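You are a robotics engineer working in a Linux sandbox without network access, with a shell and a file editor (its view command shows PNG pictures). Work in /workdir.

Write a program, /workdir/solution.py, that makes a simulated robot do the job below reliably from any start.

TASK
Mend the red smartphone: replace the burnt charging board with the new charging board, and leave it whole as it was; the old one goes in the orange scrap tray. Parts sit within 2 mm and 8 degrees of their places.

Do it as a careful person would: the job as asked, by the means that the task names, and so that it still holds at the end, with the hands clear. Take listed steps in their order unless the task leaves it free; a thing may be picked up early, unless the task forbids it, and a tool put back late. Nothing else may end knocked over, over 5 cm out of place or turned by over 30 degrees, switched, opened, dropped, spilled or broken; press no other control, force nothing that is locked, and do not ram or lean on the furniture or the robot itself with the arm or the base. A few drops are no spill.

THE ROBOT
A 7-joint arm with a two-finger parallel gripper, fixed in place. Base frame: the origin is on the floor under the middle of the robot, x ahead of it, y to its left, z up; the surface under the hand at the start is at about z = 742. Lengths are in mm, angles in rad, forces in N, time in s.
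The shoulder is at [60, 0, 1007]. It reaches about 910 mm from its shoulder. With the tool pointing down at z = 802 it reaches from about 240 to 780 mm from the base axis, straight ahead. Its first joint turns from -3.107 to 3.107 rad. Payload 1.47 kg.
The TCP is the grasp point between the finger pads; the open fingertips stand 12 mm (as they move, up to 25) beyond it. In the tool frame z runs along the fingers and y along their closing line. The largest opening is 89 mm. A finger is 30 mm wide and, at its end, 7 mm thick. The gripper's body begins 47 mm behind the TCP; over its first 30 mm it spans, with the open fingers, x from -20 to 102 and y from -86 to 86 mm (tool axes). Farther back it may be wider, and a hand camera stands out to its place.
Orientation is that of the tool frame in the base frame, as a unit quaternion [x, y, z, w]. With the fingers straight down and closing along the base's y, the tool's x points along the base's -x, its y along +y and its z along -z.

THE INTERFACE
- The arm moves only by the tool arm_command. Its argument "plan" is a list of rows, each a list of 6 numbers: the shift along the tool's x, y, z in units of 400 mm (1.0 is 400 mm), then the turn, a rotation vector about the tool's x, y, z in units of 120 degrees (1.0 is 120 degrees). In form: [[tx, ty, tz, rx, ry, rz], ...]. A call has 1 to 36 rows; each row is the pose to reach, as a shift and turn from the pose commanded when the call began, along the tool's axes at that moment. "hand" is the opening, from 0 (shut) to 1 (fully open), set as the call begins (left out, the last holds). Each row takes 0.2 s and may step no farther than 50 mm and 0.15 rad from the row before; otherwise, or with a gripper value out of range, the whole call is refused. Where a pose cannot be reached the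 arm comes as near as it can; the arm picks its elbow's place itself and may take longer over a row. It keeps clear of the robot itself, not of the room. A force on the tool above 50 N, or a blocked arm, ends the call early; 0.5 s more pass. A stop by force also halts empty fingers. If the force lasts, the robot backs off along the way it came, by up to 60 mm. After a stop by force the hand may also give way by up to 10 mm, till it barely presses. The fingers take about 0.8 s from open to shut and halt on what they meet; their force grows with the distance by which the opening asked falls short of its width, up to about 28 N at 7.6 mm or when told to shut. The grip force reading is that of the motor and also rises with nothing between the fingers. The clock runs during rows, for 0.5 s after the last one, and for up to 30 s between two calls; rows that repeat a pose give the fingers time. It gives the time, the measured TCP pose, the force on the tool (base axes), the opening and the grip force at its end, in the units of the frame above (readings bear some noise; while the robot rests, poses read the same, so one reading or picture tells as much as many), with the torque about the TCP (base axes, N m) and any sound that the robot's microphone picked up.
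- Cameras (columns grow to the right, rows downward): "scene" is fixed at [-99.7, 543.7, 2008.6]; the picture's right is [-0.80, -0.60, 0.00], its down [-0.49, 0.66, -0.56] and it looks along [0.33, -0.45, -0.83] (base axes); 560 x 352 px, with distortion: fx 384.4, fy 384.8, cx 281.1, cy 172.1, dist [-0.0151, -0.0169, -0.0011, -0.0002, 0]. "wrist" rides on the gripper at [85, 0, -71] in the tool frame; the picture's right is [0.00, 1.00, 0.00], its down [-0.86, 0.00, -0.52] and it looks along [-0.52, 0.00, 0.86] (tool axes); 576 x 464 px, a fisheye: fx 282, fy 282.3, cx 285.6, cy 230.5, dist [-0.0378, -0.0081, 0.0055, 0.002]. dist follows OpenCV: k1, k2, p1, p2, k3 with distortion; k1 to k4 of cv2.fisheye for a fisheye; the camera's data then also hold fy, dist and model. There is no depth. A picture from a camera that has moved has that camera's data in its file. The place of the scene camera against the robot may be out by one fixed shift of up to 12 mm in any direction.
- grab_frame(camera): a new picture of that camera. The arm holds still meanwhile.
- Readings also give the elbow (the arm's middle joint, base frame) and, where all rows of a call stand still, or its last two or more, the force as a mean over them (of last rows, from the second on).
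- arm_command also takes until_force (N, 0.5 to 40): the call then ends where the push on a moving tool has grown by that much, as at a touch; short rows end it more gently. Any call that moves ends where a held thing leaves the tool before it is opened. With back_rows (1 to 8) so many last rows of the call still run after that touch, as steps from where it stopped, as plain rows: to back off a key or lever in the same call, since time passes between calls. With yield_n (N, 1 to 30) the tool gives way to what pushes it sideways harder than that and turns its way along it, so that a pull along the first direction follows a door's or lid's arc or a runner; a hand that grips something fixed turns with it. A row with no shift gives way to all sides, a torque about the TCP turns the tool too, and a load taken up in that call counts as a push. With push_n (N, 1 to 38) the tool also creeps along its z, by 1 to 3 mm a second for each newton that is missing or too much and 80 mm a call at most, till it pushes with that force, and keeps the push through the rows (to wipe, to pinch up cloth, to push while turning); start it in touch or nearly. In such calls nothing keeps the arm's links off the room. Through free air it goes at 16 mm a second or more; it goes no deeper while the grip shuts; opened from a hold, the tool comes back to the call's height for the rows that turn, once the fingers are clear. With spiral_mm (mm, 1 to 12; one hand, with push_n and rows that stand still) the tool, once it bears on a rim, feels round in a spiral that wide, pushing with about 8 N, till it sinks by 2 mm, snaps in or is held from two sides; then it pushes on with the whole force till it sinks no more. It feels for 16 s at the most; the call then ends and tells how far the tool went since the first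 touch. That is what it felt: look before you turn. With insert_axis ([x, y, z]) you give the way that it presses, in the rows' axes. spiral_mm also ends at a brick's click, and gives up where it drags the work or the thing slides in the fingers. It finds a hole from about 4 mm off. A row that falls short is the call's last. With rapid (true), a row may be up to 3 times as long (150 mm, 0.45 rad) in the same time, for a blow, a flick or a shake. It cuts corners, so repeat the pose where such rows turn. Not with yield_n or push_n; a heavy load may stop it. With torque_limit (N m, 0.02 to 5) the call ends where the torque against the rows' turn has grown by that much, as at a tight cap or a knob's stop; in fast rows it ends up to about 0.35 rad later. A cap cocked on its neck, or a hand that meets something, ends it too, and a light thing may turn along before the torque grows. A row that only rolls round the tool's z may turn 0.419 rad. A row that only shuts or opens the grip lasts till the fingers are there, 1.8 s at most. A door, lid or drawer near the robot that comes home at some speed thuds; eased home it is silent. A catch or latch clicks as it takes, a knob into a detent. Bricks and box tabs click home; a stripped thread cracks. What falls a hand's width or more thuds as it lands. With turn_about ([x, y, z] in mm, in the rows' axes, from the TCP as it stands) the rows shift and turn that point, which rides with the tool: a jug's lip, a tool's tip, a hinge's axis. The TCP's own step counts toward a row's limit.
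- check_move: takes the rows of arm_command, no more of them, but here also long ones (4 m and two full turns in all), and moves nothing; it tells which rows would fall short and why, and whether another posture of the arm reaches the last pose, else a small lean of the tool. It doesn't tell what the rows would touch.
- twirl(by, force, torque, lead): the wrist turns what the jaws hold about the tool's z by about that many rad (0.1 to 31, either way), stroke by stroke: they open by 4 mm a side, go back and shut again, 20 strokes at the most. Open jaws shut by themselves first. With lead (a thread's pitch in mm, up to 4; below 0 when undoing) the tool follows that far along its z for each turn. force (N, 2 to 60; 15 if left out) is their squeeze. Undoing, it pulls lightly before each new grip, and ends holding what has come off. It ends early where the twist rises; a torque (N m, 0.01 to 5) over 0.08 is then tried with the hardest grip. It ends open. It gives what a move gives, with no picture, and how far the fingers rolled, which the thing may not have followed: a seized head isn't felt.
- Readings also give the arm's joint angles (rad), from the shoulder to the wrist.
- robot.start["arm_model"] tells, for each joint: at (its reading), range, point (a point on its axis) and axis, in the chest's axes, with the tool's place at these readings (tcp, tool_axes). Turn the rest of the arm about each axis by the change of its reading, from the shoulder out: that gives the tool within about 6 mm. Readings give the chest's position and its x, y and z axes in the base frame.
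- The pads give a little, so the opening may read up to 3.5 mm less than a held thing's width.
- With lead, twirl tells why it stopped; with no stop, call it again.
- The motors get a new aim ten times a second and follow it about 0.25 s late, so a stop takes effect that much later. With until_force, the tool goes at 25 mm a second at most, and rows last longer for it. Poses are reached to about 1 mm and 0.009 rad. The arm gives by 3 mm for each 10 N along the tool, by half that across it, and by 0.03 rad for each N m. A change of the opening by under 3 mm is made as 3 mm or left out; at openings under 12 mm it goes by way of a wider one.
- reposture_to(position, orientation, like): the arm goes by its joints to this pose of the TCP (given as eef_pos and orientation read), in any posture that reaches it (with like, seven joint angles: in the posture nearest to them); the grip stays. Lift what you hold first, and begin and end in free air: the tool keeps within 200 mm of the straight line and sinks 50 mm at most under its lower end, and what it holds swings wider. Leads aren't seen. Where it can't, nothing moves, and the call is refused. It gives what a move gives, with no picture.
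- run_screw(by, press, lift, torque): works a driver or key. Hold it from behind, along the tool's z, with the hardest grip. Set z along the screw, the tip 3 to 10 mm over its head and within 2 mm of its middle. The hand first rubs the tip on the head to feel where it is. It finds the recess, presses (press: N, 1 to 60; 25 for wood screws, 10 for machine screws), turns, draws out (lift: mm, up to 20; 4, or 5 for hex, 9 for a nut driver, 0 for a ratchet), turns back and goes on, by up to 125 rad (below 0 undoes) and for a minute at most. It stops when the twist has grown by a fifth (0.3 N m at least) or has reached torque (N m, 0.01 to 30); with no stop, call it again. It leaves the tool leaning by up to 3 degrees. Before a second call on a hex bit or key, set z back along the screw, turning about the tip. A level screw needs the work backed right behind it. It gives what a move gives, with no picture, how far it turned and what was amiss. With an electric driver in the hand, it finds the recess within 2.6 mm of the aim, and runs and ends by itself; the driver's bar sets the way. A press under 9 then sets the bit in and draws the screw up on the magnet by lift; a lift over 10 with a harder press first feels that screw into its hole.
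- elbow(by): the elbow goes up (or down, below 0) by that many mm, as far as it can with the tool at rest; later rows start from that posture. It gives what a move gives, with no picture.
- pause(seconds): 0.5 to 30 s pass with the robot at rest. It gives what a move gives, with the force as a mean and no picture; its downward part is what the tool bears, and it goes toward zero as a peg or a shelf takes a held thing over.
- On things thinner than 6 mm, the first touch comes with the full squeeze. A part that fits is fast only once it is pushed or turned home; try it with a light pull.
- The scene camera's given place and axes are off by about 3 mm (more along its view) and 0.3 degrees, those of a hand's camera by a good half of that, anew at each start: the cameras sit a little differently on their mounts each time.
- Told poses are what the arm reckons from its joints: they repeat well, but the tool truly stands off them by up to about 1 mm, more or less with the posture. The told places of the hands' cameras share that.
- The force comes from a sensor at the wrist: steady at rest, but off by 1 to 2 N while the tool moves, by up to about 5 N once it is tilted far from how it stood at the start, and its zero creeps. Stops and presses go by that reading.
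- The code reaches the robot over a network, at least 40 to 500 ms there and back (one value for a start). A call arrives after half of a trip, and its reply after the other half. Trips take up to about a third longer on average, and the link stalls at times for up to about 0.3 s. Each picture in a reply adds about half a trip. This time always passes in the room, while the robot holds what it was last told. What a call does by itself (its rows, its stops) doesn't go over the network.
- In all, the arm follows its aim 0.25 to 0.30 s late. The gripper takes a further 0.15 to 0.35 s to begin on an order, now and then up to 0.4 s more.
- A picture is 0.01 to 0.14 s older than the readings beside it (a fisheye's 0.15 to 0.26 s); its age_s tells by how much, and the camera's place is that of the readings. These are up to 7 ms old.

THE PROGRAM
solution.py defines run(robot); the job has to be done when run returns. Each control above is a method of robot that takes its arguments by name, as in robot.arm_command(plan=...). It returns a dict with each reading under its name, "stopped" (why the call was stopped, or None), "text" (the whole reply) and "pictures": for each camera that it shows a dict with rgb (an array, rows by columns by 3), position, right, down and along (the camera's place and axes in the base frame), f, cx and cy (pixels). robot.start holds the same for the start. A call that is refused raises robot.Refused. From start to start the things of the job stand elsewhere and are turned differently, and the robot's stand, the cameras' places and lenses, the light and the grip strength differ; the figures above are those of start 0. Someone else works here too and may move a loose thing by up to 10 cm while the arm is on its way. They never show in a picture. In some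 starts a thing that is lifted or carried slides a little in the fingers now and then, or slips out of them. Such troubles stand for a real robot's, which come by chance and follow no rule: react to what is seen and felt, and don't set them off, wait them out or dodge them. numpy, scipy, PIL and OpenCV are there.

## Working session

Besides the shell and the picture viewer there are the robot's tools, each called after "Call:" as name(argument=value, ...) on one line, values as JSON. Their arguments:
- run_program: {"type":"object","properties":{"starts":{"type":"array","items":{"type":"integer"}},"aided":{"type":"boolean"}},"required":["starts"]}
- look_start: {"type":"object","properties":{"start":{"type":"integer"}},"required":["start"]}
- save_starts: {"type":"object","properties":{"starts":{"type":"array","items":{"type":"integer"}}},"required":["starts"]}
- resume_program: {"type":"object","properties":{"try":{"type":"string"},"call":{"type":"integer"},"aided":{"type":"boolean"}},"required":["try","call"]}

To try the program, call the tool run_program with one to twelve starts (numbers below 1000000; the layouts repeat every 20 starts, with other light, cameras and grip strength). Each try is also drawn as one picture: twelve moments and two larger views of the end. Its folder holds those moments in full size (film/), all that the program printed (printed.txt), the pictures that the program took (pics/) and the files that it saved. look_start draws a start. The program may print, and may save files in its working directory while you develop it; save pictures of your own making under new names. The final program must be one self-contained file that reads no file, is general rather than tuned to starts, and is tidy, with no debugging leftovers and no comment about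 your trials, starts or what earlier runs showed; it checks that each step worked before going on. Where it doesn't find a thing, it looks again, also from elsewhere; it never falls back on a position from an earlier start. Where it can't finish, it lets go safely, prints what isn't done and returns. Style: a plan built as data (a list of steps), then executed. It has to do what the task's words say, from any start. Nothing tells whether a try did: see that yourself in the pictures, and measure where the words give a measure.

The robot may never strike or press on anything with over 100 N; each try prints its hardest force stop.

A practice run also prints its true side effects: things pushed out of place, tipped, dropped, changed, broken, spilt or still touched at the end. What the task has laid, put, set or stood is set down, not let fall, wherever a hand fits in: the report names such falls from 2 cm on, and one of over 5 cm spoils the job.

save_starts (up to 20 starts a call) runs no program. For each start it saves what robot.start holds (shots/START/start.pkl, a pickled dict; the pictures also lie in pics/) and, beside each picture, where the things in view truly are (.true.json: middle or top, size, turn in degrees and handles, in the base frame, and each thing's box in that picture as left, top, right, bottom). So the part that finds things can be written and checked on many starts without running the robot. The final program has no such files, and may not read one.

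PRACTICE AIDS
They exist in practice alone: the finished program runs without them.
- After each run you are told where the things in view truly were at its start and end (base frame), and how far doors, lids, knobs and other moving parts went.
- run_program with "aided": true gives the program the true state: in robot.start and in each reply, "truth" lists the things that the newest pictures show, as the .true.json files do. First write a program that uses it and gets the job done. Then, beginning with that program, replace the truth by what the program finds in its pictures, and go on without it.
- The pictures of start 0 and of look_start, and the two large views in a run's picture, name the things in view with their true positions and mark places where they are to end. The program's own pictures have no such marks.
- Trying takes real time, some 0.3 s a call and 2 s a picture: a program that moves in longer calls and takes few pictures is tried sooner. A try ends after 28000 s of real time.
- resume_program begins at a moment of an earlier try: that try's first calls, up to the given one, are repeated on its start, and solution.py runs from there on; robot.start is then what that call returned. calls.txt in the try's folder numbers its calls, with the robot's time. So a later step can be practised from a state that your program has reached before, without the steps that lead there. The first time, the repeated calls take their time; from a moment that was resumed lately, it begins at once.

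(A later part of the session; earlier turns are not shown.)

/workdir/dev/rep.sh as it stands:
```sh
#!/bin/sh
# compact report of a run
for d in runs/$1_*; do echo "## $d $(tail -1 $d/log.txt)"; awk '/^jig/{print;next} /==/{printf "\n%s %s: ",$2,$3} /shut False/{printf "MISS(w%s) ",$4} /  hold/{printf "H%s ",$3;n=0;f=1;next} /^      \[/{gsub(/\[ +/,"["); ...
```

Call:
run_program(starts=[20,22,24,25,26,28,29,30,31,32,33,35], aided=true)

```text
start 20: the program ran to its end; ended at 642 s after 339 calls; force stops 1, the hardest at 50 N; side effects: none; picture: runs/027_start20/film.png
truly, at the start (base frame, mm): new charging board middle [354.0, 255.0, 744.0], turned -58.0 degrees; battery cover middle [470.0, 400.0, 769.0], turned -90.0 degrees; orange scrap tray top [337.0, 382.0, 746.0], turned 83.0 degrees; scrap tray middle [337.0, 382.0, 752.0], turned 83.0 degrees
truly, at the end (base frame, mm): battery cover middle [470.0, 400.0, 769.0], turned -90.0 degrees; burnt charging board middle [339.0, 382.0, 748.0], turned 176.0 degrees; orange scrap tray top [340.0, 380.0, 746.0], turned 86.0 degrees; scrap tray middle [340.0, 380.0, 752.0], turned 86.0 degrees; yellow plug middle [348.0, 144.0, 748.0], turned 0.0 degrees; red plug middle [300.0, 144.0, 748.0], turned 0.0 degrees; black plug middle [396.0, 144.0, 748.0], turned 0.0 degrees; leaflet middle [756.0, 433.0, 873.0], turned -87.0 degrees
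The burnt board: it slipped out of the fingers.
The burnt board: the arm was stopped by something in its way.
The phone is whole again with the new charging board, and the burnt one lies in the scrap tray.

start 22: the program ran to its end; ended at 503 s after 277 calls; force stops 0; side effects: none; picture: runs/027_start22/film.png
truly, at the start (base frame, mm): new charging board middle [502.0, 229.0, 744.0], turned -83.0 degrees; battery cover middle [470.0, 350.0, 769.0], turned -90.0 degrees; orange scrap tray top [390.0, 207.0, 746.0], turned 75.0 degrees; white plug middle [444.0, 92.0, 746.0], turned 0.0 degrees; black plug middle [396.0, 94.0, 748.0], turned 0.0 degrees; yellow plug middle [348.0, 94.0, 748.0], turned 0.0 degrees; scrap tray middle [390.0, 207.0, 752.0], turned 75.0 degrees; red plug middle [300.0, 94.0, 748.0], turned 0.0 degrees
truly, at the end (base frame, mm): battery cover middle [470.0, 350.0, 769.0], turned -90.0 degrees; burnt charging board middle [388.0, 209.0, 748.0], turned -105.0 degrees; orange scrap tray top [390.0, 207.0, 746.0], turned 75.0 degrees; scrap tray middle [390.0, 207.0, 752.0], turned 75.0 degrees; black plug middle [396.0, 94.0, 748.0], turned 0.0 degrees; yellow plug middle [348.0, 94.0, 748.0], turned 0.0 degrees; white plug middle [444.0, 92.0, 746.0], turned 0.0 degrees; red plug middle [300.0, 94.0, 748.0], turned 0.0 degrees; leaflet middle [788.0, 370.0, 873.0], turned -94.0 degrees
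The speaker: the fingers missed it.
The phone is whole again with the new charging board, and the burnt one lies in the scrap tray.

start 24: the program ran to its end; ended at 408 s after 248 calls; force stops 0; side effects: none; picture: runs/027_start24/film.png
truly, at the start (base frame, mm): new charging board middle [484.0, 347.0, 744.0], turned -90.0 degrees; battery cover middle [520.0, 450.0, 769.0], turned -90.0 degrees; orange scrap tray top [618.0, 310.0, 746.0], turned 8.0 degrees; red plug middle [350.0, 194.0, 748.0], turned 0.0 degrees
truly, at the end (base frame, mm): battery cover middle [520.0, 450.0, 769.0], turned -90.0 degrees; burnt charging board middle [617.0, 312.0, 748.0], turned -172.0 degrees; orange scrap tray top [618.0, 310.0, 746.0], turned 8.0 degrees; scrap tray middle [618.0, 310.0, 752.0], turned 8.0 degrees; white plug middle [494.0, 192.0, 746.0], turned 0.0 degrees; black plug middle [446.0, 194.0, 748.0], turned 0.0 degrees; leaflet middle [848.0, 429.0, 873.0], turned -85.0 degrees; yellow plug middle [398.0, 194.0, 748.0], turned 0.0 degrees; red plug middle [350.0, 194.0, 748.0], turned 0.0 degrees; wiring chart middle [876.0, -20.0, 873.0], turned -90.0 degrees
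The phone is whole again with the new charging board, and the burnt one lies in the scrap tray.

start 25: the program ran to its end; ended at 852 s after 519 calls; force stops 2, the hardest at 50 N; side effects: none; picture: runs/027_start25/film.png
truly, at the start (base frame, mm): new charging board middle [542.0, 169.0, 744.0], turned -103.0 degrees; battery cover middle [570.0, 350.0, 769.0], turned -90.0 degrees; orange scrap tray top [465.0, 232.0, 746.0], turned -90.0 degrees; black plug middle [496.0, 94.0, 748.0], turned 0.0 degrees; yellow plug middle [448.0, 94.0, 748.0], turned 0.0 degrees; white plug middle [544.0, 92.0, 746.0], turned 0.0 degrees; red plug middle [400.0, 94.0, 748.0], turned 0.0 degrees; scrap tray middle [465.0, 232.0, 752.0], turned -90.0 degrees
truly, at the end (base frame, mm): new charging board middle [520.0, 350.0, 768.0], turned -90.0 degrees; used battery middle [605.0, 290.0, 750.0], turned -112.0 degrees; ringer speaker middle [520.0, 343.0, 769.0], turned -90.0 degrees; bottom cover middle [458.0, 350.0, 744.0], turned -90.0 degrees; battery cover middle [437.0, 445.0, 746.0], turned -90.0 degrees; burnt charging board middle [464.0, 231.0, 748.0], turned -90.0 degrees; orange scrap tray top [465.0, 232.0, 746.0], turned -90.0 degrees; scrap tray middle [465.0, 232.0, 752.0], turned -90.0 degrees; white plug middle [544.0, 92.0, 746.0], turned 0.0 degrees; black plug middle [496.0, 94.0, 748.0], turned 0.0 degrees; leaflet middle [844.0, 443.0, 873.0], turned -88.0 degrees; yellow plug middle [448.0, 94.0, 748.0], turned 0.0 degrees; red plug middle [400.0, 94.0, 748.0], turned 0.0 degrees
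The battery: it slipped out of the fingers.
The battery: it slipped out of the fingers.
The battery: the fingers missed it.
The battery: the fingers have no room round it.
The battery: the fingers have no room round it.
The battery: the fingers have no room round it.
The battery: the arm was stopped by something in its way.
The battery: the arm was stopped by something in its way.
The battery: the fingers have no room round it.
The battery: the fingers have no room round it.
Stopped, since the battery could not be moved. Not done: put in: battery; put in: bottom cover; put in: battery cover; throw out: burnt board.

start 26: the program ran to its end; ended at 111 s after 56 calls; force stops 0; side effects: none; picture: runs/027_start26/film.png
truly, at the start (base frame, mm): new charging board middle [496.0, 310.0, 744.0], turned -127.0 degrees; battery cover middle [570.0, 450.0, 769.0], turned -90.0 degrees; orange scrap tray top [434.0, 506.0, 746.0], turned 100.0 degrees; red plug middle [400.0, 194.0, 748.0], turned 0.0 degrees; yellow plug middle [448.0, 194.0, 748.0], turned 0.0 degrees; black plug middle [496.0, 194.0, 748.0], turned 0.0 degrees; white plug middle [544.0, 192.0, 746.0], turned 0.0 degrees
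truly, at the end (base frame, mm): new charging board middle [496.0, 310.0, 744.0], turned -127.0 degrees; battery cover middle [570.0, 450.0, 771.0], turned -90.0 degrees; orange scrap tray top [434.0, 506.0, 746.0], turned 100.0 degrees; scrap tray middle [434.0, 506.0, 752.0], turned 100.0 degrees; white plug middle [544.0, 192.0, 746.0], turned 0.0 degrees; black plug middle [496.0, 194.0, 748.0], turned 0.0 degrees; leaflet middle [871.0, 485.0, 873.0], turned -84.0 degrees; yellow plug middle [448.0, 194.0, 748.0], turned 0.0 degrees; red plug middle [400.0, 194.0, 748.0], turned 0.0 degrees
The battery cover: there is no free place on the mat.
The battery cover: there is no free place on the mat.
The battery cover: there is no free place on the mat.
The battery cover: there is no free place on the mat.
The battery cover: there is no free place on the mat.
The battery cover: there is no free place on the mat.
The battery cover: there is no free place on the mat.
The battery cover: there is no free place on the mat.
The battery cover: there is no free place on the mat.
The battery cover: there is no free place on the mat.
Stopped, since the battery cover could not be moved. Not done: take off: battery cover; take off: bottom cover; take off: battery; take off: speaker; throw out: burnt board; put in: new board; put in: speaker; put in: battery; put in: bottom cover; put in: battery cover; throw out: burnt board.

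start 28: the program ran to its end; ended at 410 s after 248 calls; force stops 0; side effects: none; picture: runs/027_start28/film.png
truly, at the start (base frame, mm): new charging board middle [553.0, 292.0, 744.0], turned -116.0 degrees; battery cover middle [570.0, 400.0, 769.0], turned -90.0 degrees; orange scrap tray top [465.0, 282.0, 746.0], turned -90.0 degrees; scrap tray middle [465.0, 282.0, 752.0], turned -90.0 degrees
truly, at the end (base frame, mm): battery cover middle [570.0, 400.0, 769.0], turned -90.0 degrees; burnt charging board middle [464.0, 284.0, 748.0], turned -90.0 degrees; orange scrap tray top [465.0, 282.0, 746.0], turned -90.0 degrees; scrap tray middle [465.0, 282.0, 752.0], turned -90.0 degrees; black plug middle [496.0, 144.0, 748.0], turned 0.0 degrees; yellow plug middle [448.0, 144.0, 748.0], turned 0.0 degrees; red plug middle [400.0, 144.0, 748.0], turned 0.0 degrees; white plug middle [544.0, 142.0, 746.0], turned 0.0 degrees; leaflet middle [853.0, 471.0, 873.0], turned -97.0 degrees
The phone is whole again with the new charging board, and the burnt one lies in the scrap tray.

start 29: the program ran to its end; ended at 215 s after 143 calls; force stops 0; side effects: none; picture: runs/027_start29/film.png
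truly, at the start (base frame, mm): new charging board middle [549.0, 173.0, 744.0], turned -85.0 degrees; battery cover middle [570.0, 350.0, 769.0], turned -90.0 degrees; orange scrap tray top [675.0, 228.0, 746.0], turned 2.0 degrees; red plug middle [400.0, 94.0, 748.0], turned 0.0 degrees; yellow plug middle [448.0, 94.0, 748.0], turned 0.0 degrees; black plug middle [496.0, 94.0, 748.0], turned 0.0 degrees; white plug middle [544.0, 92.0, 746.0], turned 0.0 degrees; scrap tray middle [675.0, 228.0, 752.0], turned 2.0 degrees
truly, at the end (base frame, mm): new charging board middle [549.0, 173.0, 744.0], turned -85.0 degrees; used battery middle [453.0, 453.0, 744.0], turned -90.0 degrees; ringer speaker middle [529.0, 432.0, 744.0], turned -90.0 degrees; bottom cover middle [446.0, 351.0, 744.0], turned -90.0 degrees; battery cover middle [448.0, 245.0, 746.0], turned -90.0 degrees; burnt charging board middle [622.0, 248.0, 764.0], turned -60.0 degrees; orange scrap tray top [675.0, 228.0, 746.0], turned 2.0 degrees; scrap tray middle [675.0, 228.0, 752.0], turned 2.0 degrees; white plug middle [544.0, 92.0, 746.0], turned 0.0 degrees; black plug middle [496.0, 94.0, 748.0], turned 0.0 degrees; yellow plug middle [448.0, 94.0, 748.0], turned 0.0 degrees; red plug middle [400.0, 94.0, 748.0], turned 0.0 degrees; leaflet middle [885.0, 361.0, 873.0], turned -93.0 degrees
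The burnt board: the tray is out of reach.
The burnt board: the tray is out of reach.
The burnt board: the tray is out of reach.
The burnt board: the tray is out of reach.
The burnt board: the tray is out of reach.
The burnt board: the tray is out of reach.
The burnt board: the tray is out of reach.
The burnt board: the tray is out of reach.
The burnt board: the tray is out of reach.
The burnt board: the tray is out of reach.
Stopped, since the burnt board could not be moved. Not done: throw out: burnt board; put in: new board; put in: speaker; put in: battery; put in: bottom cover; put in: battery cover; throw out: burnt board.

start 30: the program ran to its end; ended at 384 s after 246 calls; force stops 0; side effects: none; picture: runs/027_start30/film.png
truly, at the start (base frame, mm): new charging board middle [541.0, 282.0, 744.0], turned -85.0 degrees; battery cover middle [470.0, 400.0, 769.0], turned -90.0 degrees; orange scrap tray top [365.0, 282.0, 746.0], turned -90.0 degrees; scrap tray middle [365.0, 282.0, 752.0], turned -90.0 degrees
truly, at the end (base frame, mm): battery cover middle [470.0, 400.0, 769.0], turned -90.0 degrees; burnt charging board middle [364.0, 283.0, 748.0], turned -90.0 degrees; orange scrap tray top [365.0, 282.0, 746.0], turned -90.0 degrees; scrap tray middle [365.0, 282.0, 752.0], turned -90.0 degrees; black plug middle [396.0, 144.0, 748.0], turned 0.0 degrees; yellow plug middle [348.0, 144.0, 748.0], turned 0.0 degrees; red plug middle [300.0, 144.0, 748.0], turned 0.0 degrees; white plug middle [444.0, 142.0, 746.0], turned 0.0 degrees; leaflet middle [755.0, 460.0, 873.0], turned -89.0 degrees
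The phone is whole again with the new charging board, and the burnt one lies in the scrap tray.

start 31: the program ran to its end; ended at 451 s after 301 calls; force stops 0; side effects: none; picture: runs/027_start31/film.png
truly, at the start (base frame, mm): new charging board middle [468.0, 189.0, 744.0], turned -84.0 degrees; battery cover middle [470.0, 300.0, 769.0], turned -90.0 degrees; orange scrap tray top [365.0, 182.0, 746.0], turned -90.0 degrees; scrap tray middle [365.0, 182.0, 752.0], turned -90.0 degrees; leaflet middle [746.0, 325.0, 873.0], turned -95.0 degrees; white plug middle [444.0, 42.0, 746.0], turned 0.0 degrees; black plug middle [396.0, 44.0, 748.0], turned 0.0 degrees; yellow plug middle [348.0, 44.0, 748.0], turned 0.0 degrees; red plug middle [300.0, 44.0, 748.0], turned 0.0 degrees
truly, at the end (base frame, mm): battery cover middle [470.0, 300.0, 769.0], turned -90.0 degrees; burnt charging board middle [364.0, 182.0, 748.0], turned -90.0 degrees; orange scrap tray top [365.0, 182.0, 746.0], turned -90.0 degrees; scrap tray middle [365.0, 182.0, 752.0], turned -90.0 degrees; black plug middle [396.0, 44.0, 748.0], turned 0.0 degrees; yellow plug middle [348.0, 44.0, 748.0], turned 0.0 degrees; white plug middle [444.0, 42.0, 746.0], turned 0.0 degrees; red plug middle [300.0, 44.0, 748.0], turned 0.0 degrees; leaflet middle [746.0, 325.0, 873.0], turned -95.0 degrees
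The new board: it has to be taken anew.
The phone is whole again with the new charging board, and the burnt one lies in the scrap tray.

start 32: the program ran to its end; ended at 428 s after 273 calls; force stops 0; side effects: none; picture: runs/027_start32/film.png
truly, at the start (base frame, mm): new charging board middle [551.0, 340.0, 744.0], turned -114.0 degrees; battery cover middle [570.0, 450.0, 769.0], turned -90.0 degrees; orange scrap tray top [465.0, 332.0, 746.0], turned -90.0 degrees; red plug middle [400.0, 194.0, 748.0], turned 0.0 degrees; scrap tray middle [465.0, 332.0, 752.0], turned -90.0 degrees
truly, at the end (base frame, mm): battery cover middle [570.0, 450.0, 769.0], turned -90.0 degrees; burnt charging board middle [464.0, 333.0, 748.0], turned -90.0 degrees; orange scrap tray top [465.0, 332.0, 746.0], turned -90.0 degrees; scrap tray middle [465.0, 332.0, 752.0], turned -90.0 degrees; black plug middle [496.0, 194.0, 748.0], turned 0.0 degrees; yellow plug middle [448.0, 194.0, 748.0], turned 0.0 degrees; white plug middle [544.0, 192.0, 746.0], turned 0.0 degrees; red plug middle [400.0, 194.0, 748.0], turned 0.0 degrees; leaflet middle [872.0, 465.0, 873.0], turned -100.0 degrees
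The speaker: it slipped out of the fingers.
The phone is whole again with the new charging board, and the burnt one lies in the scrap tray.

start 33: the program ran to its end; ended at 590 s after 348 calls; force stops 0; side effects: none; picture: runs/027_start33/film.png
truly, at the start (base frame, mm): new charging board middle [631.0, 216.0, 744.0], turned -89.0 degrees; battery cover middle [570.0, 350.0, 769.0], turned -90.0 degrees; orange scrap tray top [479.0, 254.0, 746.0], turned 140.0 degrees; scrap tray middle [479.0, 254.0, 752.0], turned 140.0 degrees; red plug middle [400.0, 94.0, 748.0], turned 0.0 degrees; yellow plug middle [448.0, 94.0, 748.0], turned 0.0 degrees
truly, at the end (base frame, mm): battery cover middle [570.0, 350.0, 769.0], turned -90.0 degrees; burnt charging board middle [478.0, 253.0, 748.0], turned -40.0 degrees; orange scrap tray top [479.0, 254.0, 746.0], turned 140.0 degrees; scrap tray middle [479.0, 254.0, 752.0], turned 140.0 degrees; black plug middle [496.0, 94.0, 748.0], turned 0.0 degrees; yellow plug middle [448.0, 94.0, 748.0], turned 0.0 degrees; white plug middle [544.0, 92.0, 746.0], turned 0.0 degrees; red plug middle [400.0, 94.0, 748.0], turned 0.0 degrees; leaflet middle [841.0, 431.0, 873.0], turned -88.0 degrees
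The new board: it has to be taken anew.
The speaker: it does not sit in its place.
The speaker: it has to be taken anew.
The phone is whole again with the new charging board, and the burnt one lies in the scrap tray.

start 35: the program ran to its end; ended at 465 s after 315 calls; force stops 0; side effects: none; picture: runs/027_start35/film.png
truly, at the start (base frame, mm): new charging board middle [639.0, 347.0, 744.0], turned -113.0 degrees; battery cover middle [570.0, 450.0, 769.0], turned -90.0 degrees; orange scrap tray top [465.0, 332.0, 746.0], turned -90.0 degrees; red plug middle [400.0, 194.0, 748.0], turned 0.0 degrees; yellow plug middle [448.0, 194.0, 748.0], turned 0.0 degrees; black plug middle [496.0, 194.0, 748.0], turned 0.0 degrees; white plug middle [544.0, 192.0, 746.0], turned 0.0 degrees; scrap tray middle [465.0, 332.0, 752.0], turned -90.0 degrees
truly, at the end (base frame, mm): battery cover middle [570.0, 450.0, 769.0], turned -90.0 degrees; burnt charging board middle [464.0, 334.0, 748.0], turned -90.0 degrees; orange scrap tray top [465.0, 332.0, 746.0], turned -90.0 degrees; scrap tray middle [465.0, 332.0, 752.0], turned -90.0 degrees; black plug middle [496.0, 194.0, 748.0], turned 0.0 degrees; yellow plug middle [448.0, 194.0, 748.0], turned 0.0 degrees; white plug middle [544.0, 192.0, 746.0], turned 0.0 degrees; red plug middle [400.0, 194.0, 748.0], turned 0.0 degrees; leaflet middle [840.0, 512.0, 873.0], turned -95.0 degrees
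The bottom cover: it does not sit in its place.
The bottom cover: it has to be taken anew.
The phone is whole again with the new charging board, and the burnt one lies in the scrap tray.
```

```bash
cd /workdir; dev/rep.sh 027 | grep -v '^jig\|^ex $\|^$' | sed 's/<phone is whole.*/OK/; s/sunk=T\/1 //' | cut -c1-250
```

```text
## runs/027_start20 end calls 339 t 641.6 cpu 31
burnt board: <burnt board: it slipped out of the fingers.> ex <burnt board: the arm was stopped by something in> 
new board: H1.01 [-0.17 0.62 0.91] sunk=T/2 lat=F F3 
speaker refit: H-0.03 [0.21 0.59 0.48] lat=T F5 
battery refit: H0.22 [0.14 -0.16 0.5 lat=F F3 
bottom cover: H0.72 [0.01 0.23 1.25] lat=T F15 
battery cover: H-0.03 [0.42 0.36 1.5 lat=T F13 OK
## runs/027_start22 end calls 277 t 502.6 cpu 31
new board: H-0.04 [-0.34 0.05 1.14] sunk=T/2 lat=F F4 
speaker refit: MISS(w6.0) <speaker: the fingers missed it.> ex H-0.44 [0.51 0.66 0.57] lat=F F33 
battery refit: H-0.12 [0.15 -0.27 0.19] lat=F F3 
bottom cover: H0.09 [0.53 0.35 0.88] lat=T F12 
battery cover: H-0.52 [0.52 0.22 1.63] lat=T F21 OK
## runs/027_start24 end calls 248 t 408.1 cpu 23
new board: H-0.36 [-0.47 -0.06 -0.29] lat=F F2 
speaker refit: H-0.61 [0.21 0.03 -0.19] lat=T F6 
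battery refit: H-0.38 [-0.15 -0.28 0.29] lat=F F2 
bottom cover: H0.38 [0.49 0.14 1.57] lat=T F9 
battery cover: H-0.23 [0.18 0.22 1.24] lat=T F23 OK
## runs/027_start25 end calls 519 t 851.3 cpu 71
new board: H0.17 [-0.47 0.15 0.51] lat=F F2 
speaker refit: H0.08 [0.02 0.35 0.86] lat=T F7 
battery refit: <battery: it slipped out of the fingers.> ex <battery: it slipped out of the fingers.> ex MISS(w58.8) <battery: the fingers missed it.> ex <battery: the fingers have no room round it.> ex <battery: the fingers have no room round it.> e
## runs/027_start26 end calls 56 t 110.4 cpu 17
battery cover: <battery cover: there is no free place on the mat> <battery cover: there is no free place on the mat> <battery cover: there is no free place on the mat> <battery cover: there is no free place on the mat> <battery cover: there is no fre
## runs/027_start28 end calls 248 t 410.2 cpu 23
new board: H0.41 [-0.3 -0.34 0.36] lat=F F2 
speaker refit: H0.44 [0.32 -0.15 0.96] lat=T F10 
battery refit: H-1.14 [-0.29 0.32 0.2 lat=F F3 
bottom cover: H0.35 [0.29 0.17 1.03] lat=T F7 
battery cover: H-0.48 [0.33 0.14 1.57] lat=T F20 OK
## runs/027_start29 end calls 143 t 215.4 cpu 22
burnt board: <burnt board: the tray is out of reach.> <burnt board: the tray is out of reach.> <burnt board: the tray is out of reach.> <burnt board: the tray is out of reach.> <burnt board: the tray is out of reach.> <burnt board: the tray is out of
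## runs/027_start30 end calls 246 t 384.1 cpu 23
new board: H-0.13 [-0.13 0.42 1.12] sunk=T/2 lat=F F4 
speaker refit: H-0.33 [0.59 0.36 0.61] lat=T F5 
battery refit: H-0.29 [0.09 0.32 0.24] lat=F F3 
bottom cover: H0.35 [0.31 0.32 0.89] lat=T F11 
battery cover: H-0.17 [0.44 0.42 1.59] lat=T F14 OK
## runs/027_start31 end calls 301 t 450.9 cpu 24
new board: <new board: it has to be taken anew.> H0.42 [1.17 0.72 1.57] sunk=T/6 lat=F F5 
speaker refit: H-0.09 [0.52 -0.26 0.43] lat=T F11 
battery refit: H0.15 [0.44 -0.02 0.03] lat=F F3 
bottom cover: H0.38 [0.33 0.13 1.17] lat=T F9 
battery cover: H-1.42 [0.45 0.59 1.56] lat=T F17 OK
## runs/027_start32 end calls 273 t 427.9 cpu 23
speaker lay_aside: <speaker: it slipped out of the fingers.> 
new board: H0.61 [0.07 -0.39 0.15] lat=F F2 
speaker refit: H-0.27 [-0.1 -0.1 0.52] lat=F F11 
battery refit: H-0.69 [0.05 -0.22 0.5 lat=F F3 
bottom cover: H0.04 [0.56 0.3 1.16] lat=T F13 
battery cover: H-0.26 [0.42 -0.13 1.33] lat=T F17 OK
## runs/027_start33 end calls 348 t 589.6 cpu 25
new board: <new board: it has to be taken anew.> H-0.91 [0.38 -0.35 0.81] lat=F F3 
speaker refit: H-0.04 [0.3 -0.12 0.48] lat=F F25 lat=F F40 PRESSED=False <speaker: it does not sit in its place.> <speaker: it has to be taken anew.> H-0.27 [0.3 -0.06 0.62] sunk=T/1 lat=F F12 
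battery refit: H-0.33 [-0.32 0.22 0.2 lat=F F3 
bottom cover: H0.48 [0.08 0.24 1.4 lat=T F14 
battery cover: H-0.77 [0.38 0.22 1.43] lat=T F18 OK
## runs/027_start35 end calls 315 t 465.3 cpu 25
new board: H-0.08 [-0.52 0.18 0.37] lat=F F3 
speaker refit: H-0.51 [0.01 0.03 0.55] lat=F F11 
battery refit: H-0.77 [0.19 0.42 0.71] lat=F F3 
bottom cover: H0.35 [0.05 0.28 1.05] lat=T F12 <bottom cover: it does not sit in its place.> <bottom cover: it has to be taken anew.> H-0.18 [0.1 0.08 1.32] sunk=T/1 lat=T F10 
battery cover: H-0.58 [0.19 0.63 1.7 lat=T F22 OK
```

```bash
cd /workdir && cat build.sh && wc -l src/*.py && cat src/a_arm.py
```

```text
#!/bin/sh
# ./build.sh -> clean solution.py ; ./build.sh dev [extra.py] -> with logging hooks
cd /workdir; cat src/[a-z]_*.py > solution.py
if [ "$1" = dev ]; then cat dev/hook.py $2 >> solution.py; fi
python3 -m py_compile solution.py
  249 src/a_arm.py
   94 src/b_cam.py
  197 src/c_see.py
  297 src/d_bench.py
  337 src/e_job.py
 1174 total
"""Replace the burnt charging board of the red smartphone in the repair jig.

Lengths are in mm, forces in N and angles in degrees unless they are called rad.
Poses are 4 x 4 matrices in the base frame.
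"""
from dataclasses import dataclass

import cv2
import numpy as np
from numpy.linalg import inv, norm
from scipy.optimize import least_squares
from scipy.spatial.transform import Rotation


class Trouble(Exception):
    """A step did not work."""


class Lost(Trouble):
    """A thing can't be found."""


class Dropped(Trouble):
    """The part is no longer between the fingers."""


# ---------------------------------------------------------------- geometry

DOWN = np.diag([-1.0, 1.0, -1.0, 1.0])  # fingers down, closing along y


def frame(x=0.0, y=0.0, z=0.0, yaw=0.0, pitch=0.0, roll=0.0):
    pose = np.eye(4)
    pose[:3, :3] = Rotation.from_euler("ZYX", [yaw, pitch, roll], degrees=True).as_matrix()
    pose[:3, 3] = x, y, z
    return pose


def twist(vector):
    """The pose of a shift followed by a rotation vector in rad."""
    pose = frame(*vector[:3])
    pose[:3, :3] = Rotation.from_rotvec(vector[3:]).as_matrix()
    return pose


def offset(start, end):
    """The shift and rotation vector that lead from one pose to another, in the first one's axes."""
    step = inv(start) @ end
    return np.r_[step[:3, 3], Rotation.from_matrix(step[:3, :3]).as_rotvec()]


def carry(pose, points):
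    return np.asarray(points, float) @ pose[:3, :3].T + pose[:3, 3]


def raised(pose, by):
    return frame(z=by) @ pose


def at_height(pose, z):
    return raised(pose, z - pose[2, 3])


def heading(pose):
    return np.degrees(np.arctan2(-pose[0, 1], pose[1, 1]))


def wrap(angle):
    return (angle + 180.0) % 360.0 - 180.0


# ---------------------------------------------------------------- the arm

FULL_OPENING = 89.0
POSTURE = [0.7, 0.0, 0.0, 1.9, 0.0, 1.25, -2.4]  # elbow up, far from the joints' limits
SHOULDER = np.array([60.0, 0.0, 1007.0])


def finger_reach(opening):
    """How far the fingertips stand beyond the TCP."""
    return float(np.interp(opening, [0, 15, 25, 40, 52, 62, 75, 89],
                           [24.0, 25.1, 25.2, 24.1, 22.5, 20.6, 17.2, 12.2]))


def bearing(pose):
    x, y, _ = pose[:3, 3] - SHOULDER
    return np.degrees(np.arctan2(y, x))


def wrist_turn(pose):
    """The last joint's angle in the working posture, with the sign of the heading."""
    return wrap(heading(pose) - bearing(pose) + 180.0)


def overreach(pose):
    """By how much a pose with the fingers about down lies beyond the stretched arm."""
    x, y, z = carry(pose, (0, 0, -270)) - SHOULDER
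    return np.hypot(x, y) - 76 - np.sqrt(636 ** 2 - z ** 2)


def reachable(pose):
    return overreach(pose) < 0 and abs(wrist_turn(pose)) < 169


def inward(pose, by):
    way = np.radians(bearing(pose))
    return frame(-by * np.cos(way), -by * np.sin(way)) @ pose


def drawn_in(pose):
    """The pose, brought toward the robot as far as its reach asks."""
    return inward(pose, max(0.0, overreach(pose) + 8))


def pressing(pose, depth):
    """The aim that presses straight down at a pose, given that the arm yields outward as well as upward."""
    return inward(raised(pose, -depth), 0.28 * depth)


def told_pose(reply):
    pose = frame(*reply["eef_pos"])
    pose[:3, :3] = Rotation.from_quat(reply["orientation"]).as_matrix()
    return pose


class Arm:
    """Moves to absolute poses, keeping track of the commanded pose that rows are relative to."""

    def __init__(self, robot):
        self.robot = robot
        self.sounds = ""
        self.load = None  # the width of what the fingers hold
        self._read(robot.start)
        self.aim = self.pose

    def _read(self, reply):
        self.pose = told_pose(reply)
        self.force = np.array(reply.get("mean force", reply["ft_force"]), float)
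        self.width = reply["width"]
        self.stopped = reply["stopped"] or ""
        self.touched = "as was asked" in self.stopped
        self.sounds += " ".join(line for line in reply["text"].split("\n") if "heard" in line)

    def _call(self, control, **arguments):
        try:
            self._read(control(**arguments))
        except self.robot.Refused as refusal:
            raise Trouble(f"a move was refused: {refusal}")

    @property
    def latched(self):
        """Whether the last that was heard of a catch is that it took."""
        return self.sounds.rfind("snap") > self.sounds.rfind("pop")

    @property
    def lowest(self):
        """The height of the fingertips' lowest corner."""
        return carry(self.pose, [(x, 0, finger_reach(self.width)) for x in (-15, 15)])[:, 2].min()

    def _path(self, goals, step):
        """Poses no farther apart than a row allows; the heading keeps within the wrist's range."""
        path, here = [], self.aim
        for goal in goals:
            turn = wrist_turn(goal) + bearing(goal) - wrist_turn(here) - bearing(here)
            lean = offset(frame(yaw=turn) @ here, goal)[3:]
            shift = goal[:3, 3] - here[:3, 3]
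            count = int(max(norm(shift) / step, (abs(np.radians(turn)) + norm(lean)) / 0.14)) + 1
            for share in np.arange(1, count + 1) / count:
                pose = frame(yaw=share * turn) @ here @ twist(np.r_[0, 0, 0, share * lean])
                pose[:3, 3] = here[:3, 3] + share * shift
                path.append(pose)
            here = goal
        return path

    def _send(self, path, **options):
        start = self.aim
        scale = [400.0] * 3 + [np.radians(120.0)] * 3
        self._call(self.robot.arm_command, plan=[(offset(start, pose) / scale).tolist() for pose in path], **options)
        self.aim = self.pose if self.stopped else path[-1]
        if self.touched:
            way = offset(start, path[-1])
            self.aim = start @ twist(way * (offset(start, self.pose)[:3] @ way[:3]) / (way[:3] @ way[:3]))
        if self.load is not None and ("left the tool" in self.stopped or self.width < self.load - 2.5):
            self.load = None
            raise Dropped("it slipped out of the fingers")
        if self.stopped and not self.touched and "left the tool" not in self.stopped:
            raise Trouble("the arm was stopped by something in its way")

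    def drive(self, *goals, step=1.5, rest=0, **options):
        """Takes the aim through the poses in straight lines; the tool may bear on something meanwhile."""
        path = self._path(goals, step)
        path += path[-1:] * rest
        while path:
            turned = [abs(wrist_turn(pose) - wrist_turn(self.aim)) for pose in path[:36]]
            count = int(np.sum(np.maximum.accumulate(turned) < 120))
            self._send(path[:count], **options)
            if self.touched:
                return
            path = self._path(goals[-1:], step) if self.stopped else path[count:]

    def move(self, *goals, step=40.0, rest=0, opening=None):
        """Goes through the poses in free air, and sets the reckoned aim right by where the tool arrives."""
        options = {} if opening is None else {"hand": min(opening / FULL_OPENING, 1.0)}
        for _ in range(2):
            self.drive(*goals, step=step, rest=rest, **options)
            error = offset(self.aim, self.pose)
            if norm(error[:3]) < 3.0 + norm(self.force) and norm(error[3:]) < 0.05:
                if norm(self.force) < 2.5:
                    self.aim = self.aim @ twist(error * (0.25 if norm(error[:3]) < 1.3 else 1.0))
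                return
            if norm(self.force) > 8:
                raise Trouble("something is in the hand's way")
            self.aim, goals = self.pose, goals[-1:]
        raise Trouble("a pose is out of reach")

    def settle(self, goal, sideways=0.5, upright=0.3):
        """Goes to a pose, and hops up and back until it has landed close to it."""
        self.move(goal, step=4)
        for _ in range(5):
            miss = self.pose[:3, 3] - goal[:3, 3]
            if norm(miss[:2]) < sideways and abs(miss[2]) < upright:
                return
            self.move(raised(goal, 2.0), goal)

    def touch(self, depth):
        """Sinks by that much at most, until it bears lightly on something; tells whether it does."""
        idle, lowest = self.force[2], self.aim[2, 3] - depth
        for _ in range(12):
            if self.aim[2, 3] < lowest + 0.5:
                break
            self.drive(at_height(self.aim, lowest), until_force=2.5)
            if self.touched:
                self.drive(pressing(self.aim, 1.6), rest=2)
                if self.force[2] - idle > 1.3 or self.pose[2, 3] - self.aim[2, 3] > 1.1:
                    return True
        return False

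    def ease(self):
        """Stays where it is and all but stops pushing."""
        self.drive(raised(self.pose, -0.4), step=3, rest=1)

    def jaws(self, opening):
        self.load = None
        self._send([self.aim] * 6, hand=float(np.clip(opening / FULL_OPENING, 0.0, 1.0)))

    def reposture(self, goal):
        turn = Rotation.from_matrix(goal[:3, :3]).as_quat()
        self._call(self.robot.reposture_to, position=goal[:3, 3].tolist(), orientation=turn.tolist(), like=POSTURE)
        self.aim = self.pose
```

```bash
cd /workdir && cat src/d_bench.py
```

```text
# ---------------------------------------------------------------- the things of the job

@dataclass
class Part:
    name: str
    shape: Shape
    seat: np.ndarray  # its pose in the jig's frame
    grip: np.ndarray  # the middle of the fingertips' edges, in its own frame
    span: float  # its width between the fingers
    snaps: bool = False
    covers: str = None  # the part that has to be in before it
    seated: bool = True
    pose: np.ndarray = None  # where it was last seen or left
    held: np.ndarray = None  # its pose in the tool frame while it is in the hand
    square: bool = False  # it is held just as its seat needs it

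    @property
    def room(self):
        """Half the size of the place that it needs together with the open fingers."""
        pads = carry(self.grip, [(x, y, 0) for x in (-15, 15) for y in (-self.span / 2 - 12, self.span / 2 + 12)])
        return np.maximum(abs(pads[:, :2]).max(axis=0), self.shape.half)


def phone_parts():
    board_seat, board_grip = frame(-49.0, 0.0, 23.3), frame(z=1.4)
    # The speaker is taken with a lean, so that the fingers clear the board's sockets.
    speaker_grip = frame(0.0, 5.9, 2.3, yaw=-90.0, pitch=7.0)
    parts = [Part("battery cover", COVER, frame(0.0, 0.0, 23.0), frame(z=1.7), 60.0, True, "bottom cover"),
             Part("bottom cover", BOTTOM_COVER, frame(-46.6, 0.0, 25.0), frame(z=0.7), 54.7, True, "battery"),
             Part("battery", BATTERY, frame(-12.0, 0.0, 23.3), frame(4.0, 0.0, 1.4), 50.0, False, "speaker"),
             Part("speaker", SPEAKER, frame(-50.0, -7.0, 25.0), speaker_grip, 14.8, True, "new board"),
             Part("burnt board", BURNT_BOARD, board_seat, board_grip, 50.0),
             Part("new board", NEW_BOARD, board_seat, board_grip, 50.0, seated=False)]
    return {part.name: part for part in parts}


TABLE_Z = 742.0  # roughly; the true height is felt on the phone
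PHONE_TOP, FENCE_TOP, TRAY_FLOOR = 31.4, 24.7, 4.0  # above the mat
CLEARANCE = 38.0  # things are carried that high: over the phone, yet low enough for a slip to do no harm
LOOKOUTS = [(440, 340), (480, 100), (220, 500), (440, -200), (200, -450)]
OVERVIEWS = [(-20, -140, -90), (-60, 0, -20), (-40, 70, -90), (30, 40, -20), (-90, -110, -45)]
SCREW_VIEWS = [(-70, 0, 68, 0), (-10, 0, 108, 0), (-50, 0, 70, -90), (-10, -20, 108, -90), (-30, 0, 108, -180),
               (-50, 0, 66, 0)]
MAP_HALF, MAP_CELL = np.array([210.0, 270.0]), 2.0


def level(pose, z=None):
    return frame(pose[0, 3], pose[1, 3], pose[2, 3] if z is None else z, heading(pose))


def lean(pose):
    return np.degrees(np.arccos(np.clip(pose[2, 2], -1.0, 1.0)))


def within(pose, other, half):
    """Whether a pose lies in a rectangle of that half size round another."""
    return bool(np.all(abs(offset(other, pose)[:2]) < half))


class Bench:
    """What the robot knows of the workplace, and the ways in which it looks at it."""

    def __init__(self, robot):
        self.robot = robot
        self.arm = Arm(robot)
        self.mount = camera_mount(robot.start)
        self.parts = phone_parts()
        self.jig = self.tray = self.cells = self.free = None

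    @property
    def mat(self):
        return self.jig[2, 3]

    @property
    def in_hand(self):
        return next((part for part in self.parts.values() if part.held is not None), None)

    def lying(self, but):
        """The other parts that lie about loose."""
        return [part for part in self.parts.values() if part is not but and part.pose is not None and not part.seated]

    # ---- getting about

    def clear(self, tool):
        """Whether the hand keeps off the tall instruments beside the mat and the leaflet behind it."""
        local = inv(self.jig) @ tool
        hand = grid(local @ frame(z=25), 16, 64, 8), grid(local @ frame(41, 0, -47), 63, 90, 9)
        x, y, z = np.vstack([points.reshape(-1, 3) for points in hand]).T
        return not np.any((x > 168 + 0.3 * z) | ((x > 65) & (y < -219) & (z < 108)))

    def either_way(self, tool):
        """The tool's pose or its half turn, which grips alike, or None; the camera keeps to the robot's side."""
        poses = sorted((tool, tool @ frame(yaw=180)), key=lambda pose: abs(wrap(heading(pose) + 40)))
        return next((pose for pose in poses if reachable(pose) and self.clear(pose)), None)

    def travel(self, goal, height=0.0, opening=None):
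        """Rises, then goes over to above a pose: to that height above the mat, or as low as is safe."""
        arm, part = self.arm, self.in_hand
        hang = max(26.0, carry(part.held, part.shape.corners)[:, 2].max() if part else 0.0)
        low = self.mat + CLEARANCE + hang
        if arm.aim[2, 3] < low - 1:
            arm.move(at_height(arm.aim, low), step=12)
        arm.move(drawn_in(at_height(goal, max(low, self.mat + height))), step=22 if part else 40, rest=1,
                 opening=opening)

    def look(self, pose=None):
        if pose is not None:
            self.arm.move(drawn_in(pose), rest=1)
        data = self.robot.grab_frame(camera="wrist")["pictures"]["wrist"]
        view = View(data, self.arm.pose, self.mount, self.arm.width)
        if self.free is not None:
            self.note_free_mat(view)
        return view

    def look_at(self, place, yaw=0.0, beyond=35.0, height=75.0):
        """A picture of a place that is clear of the fingers."""
        yaw = yaw if abs(wrist_turn(frame(*place[:3, 3], yaw))) < 160 else bearing(place) - 25
        tool = frame(*place[:2, 3], self.mat + 64, yaw) @ frame(beyond) @ DOWN
        while not self.clear(tool):
            tool[:2, 3] += 0.1 * (self.jig[:2, 3] - tool[:2, 3])
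        self.travel(tool, 0.0 if self.in_hand else height)
        return self.look()

    def overviews(self):
        """Pictures of the mat, one after the other, each from elsewhere; a held part is kept low."""
        height, pitch = (0.0, 0.0) if self.in_hand else (180.0, 12.0)
        for x, y, yaw in OVERVIEWS:
            self.travel(self.jig @ frame(x, y, 0.0, yaw, pitch) @ DOWN, height)
            yield self.look()

    # ---- free places on the mat

    def note_free_mat(self, view):
        ray = self.cells - view.pose[:3, 3]
        shown = view.shows(self.cells) & (norm(ray[..., :2], axis=-1) < -1.1 * ray[..., 2])
        part = self.in_hand
        if part:
            pose = view.tool @ part.held
            shown &= ~part.shape.padded(5).cast(view.eye(pose), carry(inv(pose), self.cells))[0]
        red, green, blue = np.moveaxis(view.sample(cv2.blur(view.rgb, (2, 2)), self.cells), -1, 0)
        self.free[shown] = (green > 1.15 * np.maximum(red, blue))[shown]

    def room_for(self, part):
        """For each cell of the mat, how much bare mat would be left round the part and the fingers."""
        free = cv2.medianBlur(np.uint8(self.free), 3)
        for other in self.lying(but=part):
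            free[np.all(abs(carry(inv(other.pose), self.cells)[..., :2]) < other.room, axis=-1)] = 0
        kernel = np.ones(2 * np.int32(part.room[::-1] / MAP_CELL) + 1, np.uint8)
        return cv2.distanceTransform(cv2.erode(free, kernel, borderValue=0), cv2.DIST_L2, 5) * MAP_CELL

    def free_spot(self, part, rather=None):
        """A pose on bare mat near the phone, where the part can lie with room for the open fingers."""
        room = self.room_for(part)
        cost = norm(carry(inv(self.jig), self.cells) - (-40, 0, 0), axis=-1) - 6 * np.minimum(room, 26)
        if rather is not None:
            cost[(norm(self.cells - rather[:3, 3], axis=-1) < 1) & (room >= 6)] = -np.inf
        for index in np.argsort(np.where(room >= 4, cost, np.inf), axis=None)[:np.sum(room >= 4)]:
            spot = frame(*self.cells.reshape(-1, 3)[index], heading(self.jig))
            tool = raised(spot @ part.grip @ DOWN, 22)
            if reachable(tool) and overreach(tool) < -25 and self.clear(tool):
                return spot
        raise Trouble("there is no free place on the mat")

    # ---- finding the phone and the tray

    def sight_jig(self):
        """The rough pose of the jig, in which the phone's top points away from the robot, and pictures of it."""
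        for index, (x, y) in enumerate(LOOKOUTS):
            lookout = frame(x, y, TABLE_Z + 270, min(0.0, bearing(frame(x, y)) - 25), 15) @ DOWN
            if index == 0:
                self.arm.reposture(lookout)
            far = self.look(lookout)
            score, jig = search(far, CLOSED_JIG, frame(x + 40, y, TABLE_Z), 260, 85, margin=10)[0]
            if score > 0.6:
                near = self.look(frame(*jig[:3, 3]) @ frame(-50, 0, 190, -10, 10) @ DOWN)
                score, jig = search(near, CLOSED_JIG, jig, 30, 20, margin=10)[0]
                if score > 0.65:
                    return jig, [far, near]
        raise Lost("the red phone is nowhere to be seen")

    def find_jig(self):
        """Finds the closed phone, feels its height and calibrates the camera on the jig's screws."""
        arm = self.arm
        jig, overviews = self.sight_jig()
        arm.move(jig @ frame(-20, 0, PHONE_TOP + 50) @ DOWN, opening=15, rest=1)
        if not arm.touch(45):
            raise Trouble("the phone can't be felt")
        self.jig = at_height(jig, arm.lowest - PHONE_TOP)
        self.travel(arm.aim, 80, opening=FULL_OPENING)
        views = [self.look(self.jig @ frame(*pose) @ DOWN) for pose in SCREW_VIEWS]
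        self.mount, self.jig = calibrate(views, fit(views, CLOSED_JIG, self.jig, (5, 5, 0), (0, 0, 4)))
        for part in self.parts.values():
            part.pose = self.jig @ part.seat if part.seated else None
        self.cells = grid(self.jig, *MAP_HALF, MAP_CELL)
        self.free = np.zeros(self.cells.shape[:2], bool)
        for view in overviews:
            view.mount = self.mount
            self.note_free_mat(view)

    def find_tray(self):
        """Looks for the tray from close by, and all over the mat if it is not where it was."""
        def guesses():
            if self.tray is not None:
                yield self.tray
            for view in self.overviews():
                score, pose = search(view, TRAY, self.jig, 250, 90, margin=8)[0]
                if score > 0.6:
                    yield pose

        for pose in guesses():
            for radius in (110, 30):
                view = self.look_at(pose, beyond=50)
                last, (score, pose) = pose, search(view, TRAY, pose, radius, 90, margin=8)[0]
                if score < 0.6:
                    break
                if norm(offset(last, pose)[:3]) < 25:
                    self.tray = fit([view], TRAY, pose, (7, 7, 0), (0, 0, 6))
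                    return
        raise Lost("the scrap tray is nowhere to be seen")

    # ---- finding parts

    def in_tray(self, pose):
        return self.tray is not None and within(pose, self.tray, TRAY.half - 5)

    def on_jig(self, pose):
        return within(pose, self.jig, CLOSED_JIG.half)

    def ground_at(self, pose):
        return GREY if self.on_jig(pose) else ORANGE if self.in_tray(pose) else GREEN

    def at_seat(self, part, shift, turn):
        miss = offset(self.jig @ part.seat, part.pose)
        return norm(miss[:3]) < shift and norm(miss[3:]) < np.radians(turn)

    def confirm(self, part, pose):
        """Looks whether the part lies flat about where it was left; gives its pose or None."""
        view = self.look_at(pose, heading(pose @ part.grip), beyond=10, height=0)
        ground = self.ground_at(pose)
        found = fit([view], part.shape, search(view, part.shape, pose, 8, 10, ground)[0][1], ground=ground)
        likely = likeness(view, part.shape, found, ground) > (0.5 if ground == GREY else 0.65)
        return found if likely and norm(offset(pose, found)[:3]) < 5 else None

    def examine(self, part, guess):
        """Measures the whole pose of a part that lies anyhow near a guess, from two sides; gives it or None."""
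        ground = self.ground_at(guess)
        first = self.look_at(guess)
        score, guess = search(first, part.shape, guess, 25, ground=ground)[0]
        if score < 0.4:
            return None
        views = [first, self.look_at(guess, -90)]
        ray = (first.pose[:3, 3] - guess[:3, 3]) / (first.pose[2, 3] - guess[2, 3])

        def merit(pose):
            return np.mean([likeness(view, part.shape, pose, ground) for view in views])

        starts = [frame(*(rise * ray)) @ guess for rise in np.arange(self.mat - guess[2, 3], 14, 2.0)]
        rough = sorted(starts, key=merit)[-3:]
        tilt = np.degrees(np.arctan2(7.0, part.shape.half[::-1]))
        pose = max((fit(views, part.shape, start, (2.5, 2.5, 2), (*tilt, 5), ground) for start in rough), key=merit)
        floor = self.mat + (TRAY_FLOOR if ground == ORANGE else 0.0)
        flat = fit(views, part.shape, level(pose, floor), ground=ground)
        pose = flat if merit(flat) > merit(pose) - 0.03 else pose
        pose = max((pose, pose @ frame(yaw=180)), key=merit)
        return pose if merit(pose) > 0.55 else None

    def sightings(self, part, view, around, radius):
        """Where a picture seems to show the part: on the mat, in the tray or on the phone; the likeliest first."""
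        found = search(view, part.shape, level(around, self.mat), radius)
        if part.pose is not None:
            found += search(view, part.shape, raised(self.tray, TRAY_FLOOR), 50, ground=ORANGE)
            found += [(score, pose)
                      for score, pose in search(view, part.shape, raised(self.jig, FENCE_TOP), 75, ground=GREY)
                      if within(pose, self.jig, (75, 32))]
        found = [(score, pose) for score, pose in found
                 if not any(within(pose, other.pose, 6) for other in self.lying(but=part))]
        return [pose for score, pose in sorted(found, key=lambda item: -item[0])[:2] if score > 0.46]

    def find(self, part):
        """Brings the pose of a part up to date; it is sought all over the mat if it has gone."""
        def attempts():
            if part.pose is not None:
                if lean(part.pose) < 1:
                    yield self.confirm(part, part.pose)
                for guess in self.sightings(part, self.look_at(part.pose, height=110), part.pose, 115):
                    yield self.examine(part, guess)
            for view in self.overviews():
                for guess in self.sightings(part, view, self.jig, 260):
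                    yield self.examine(part, guess)

        pose = next((pose for pose in attempts() if pose is not None), None)
        if pose is None:
            raise Lost(f"the {part.name} is nowhere to be seen")
        part.pose = pose
        part.seated = self.at_seat(part, 1.8, 5)
```

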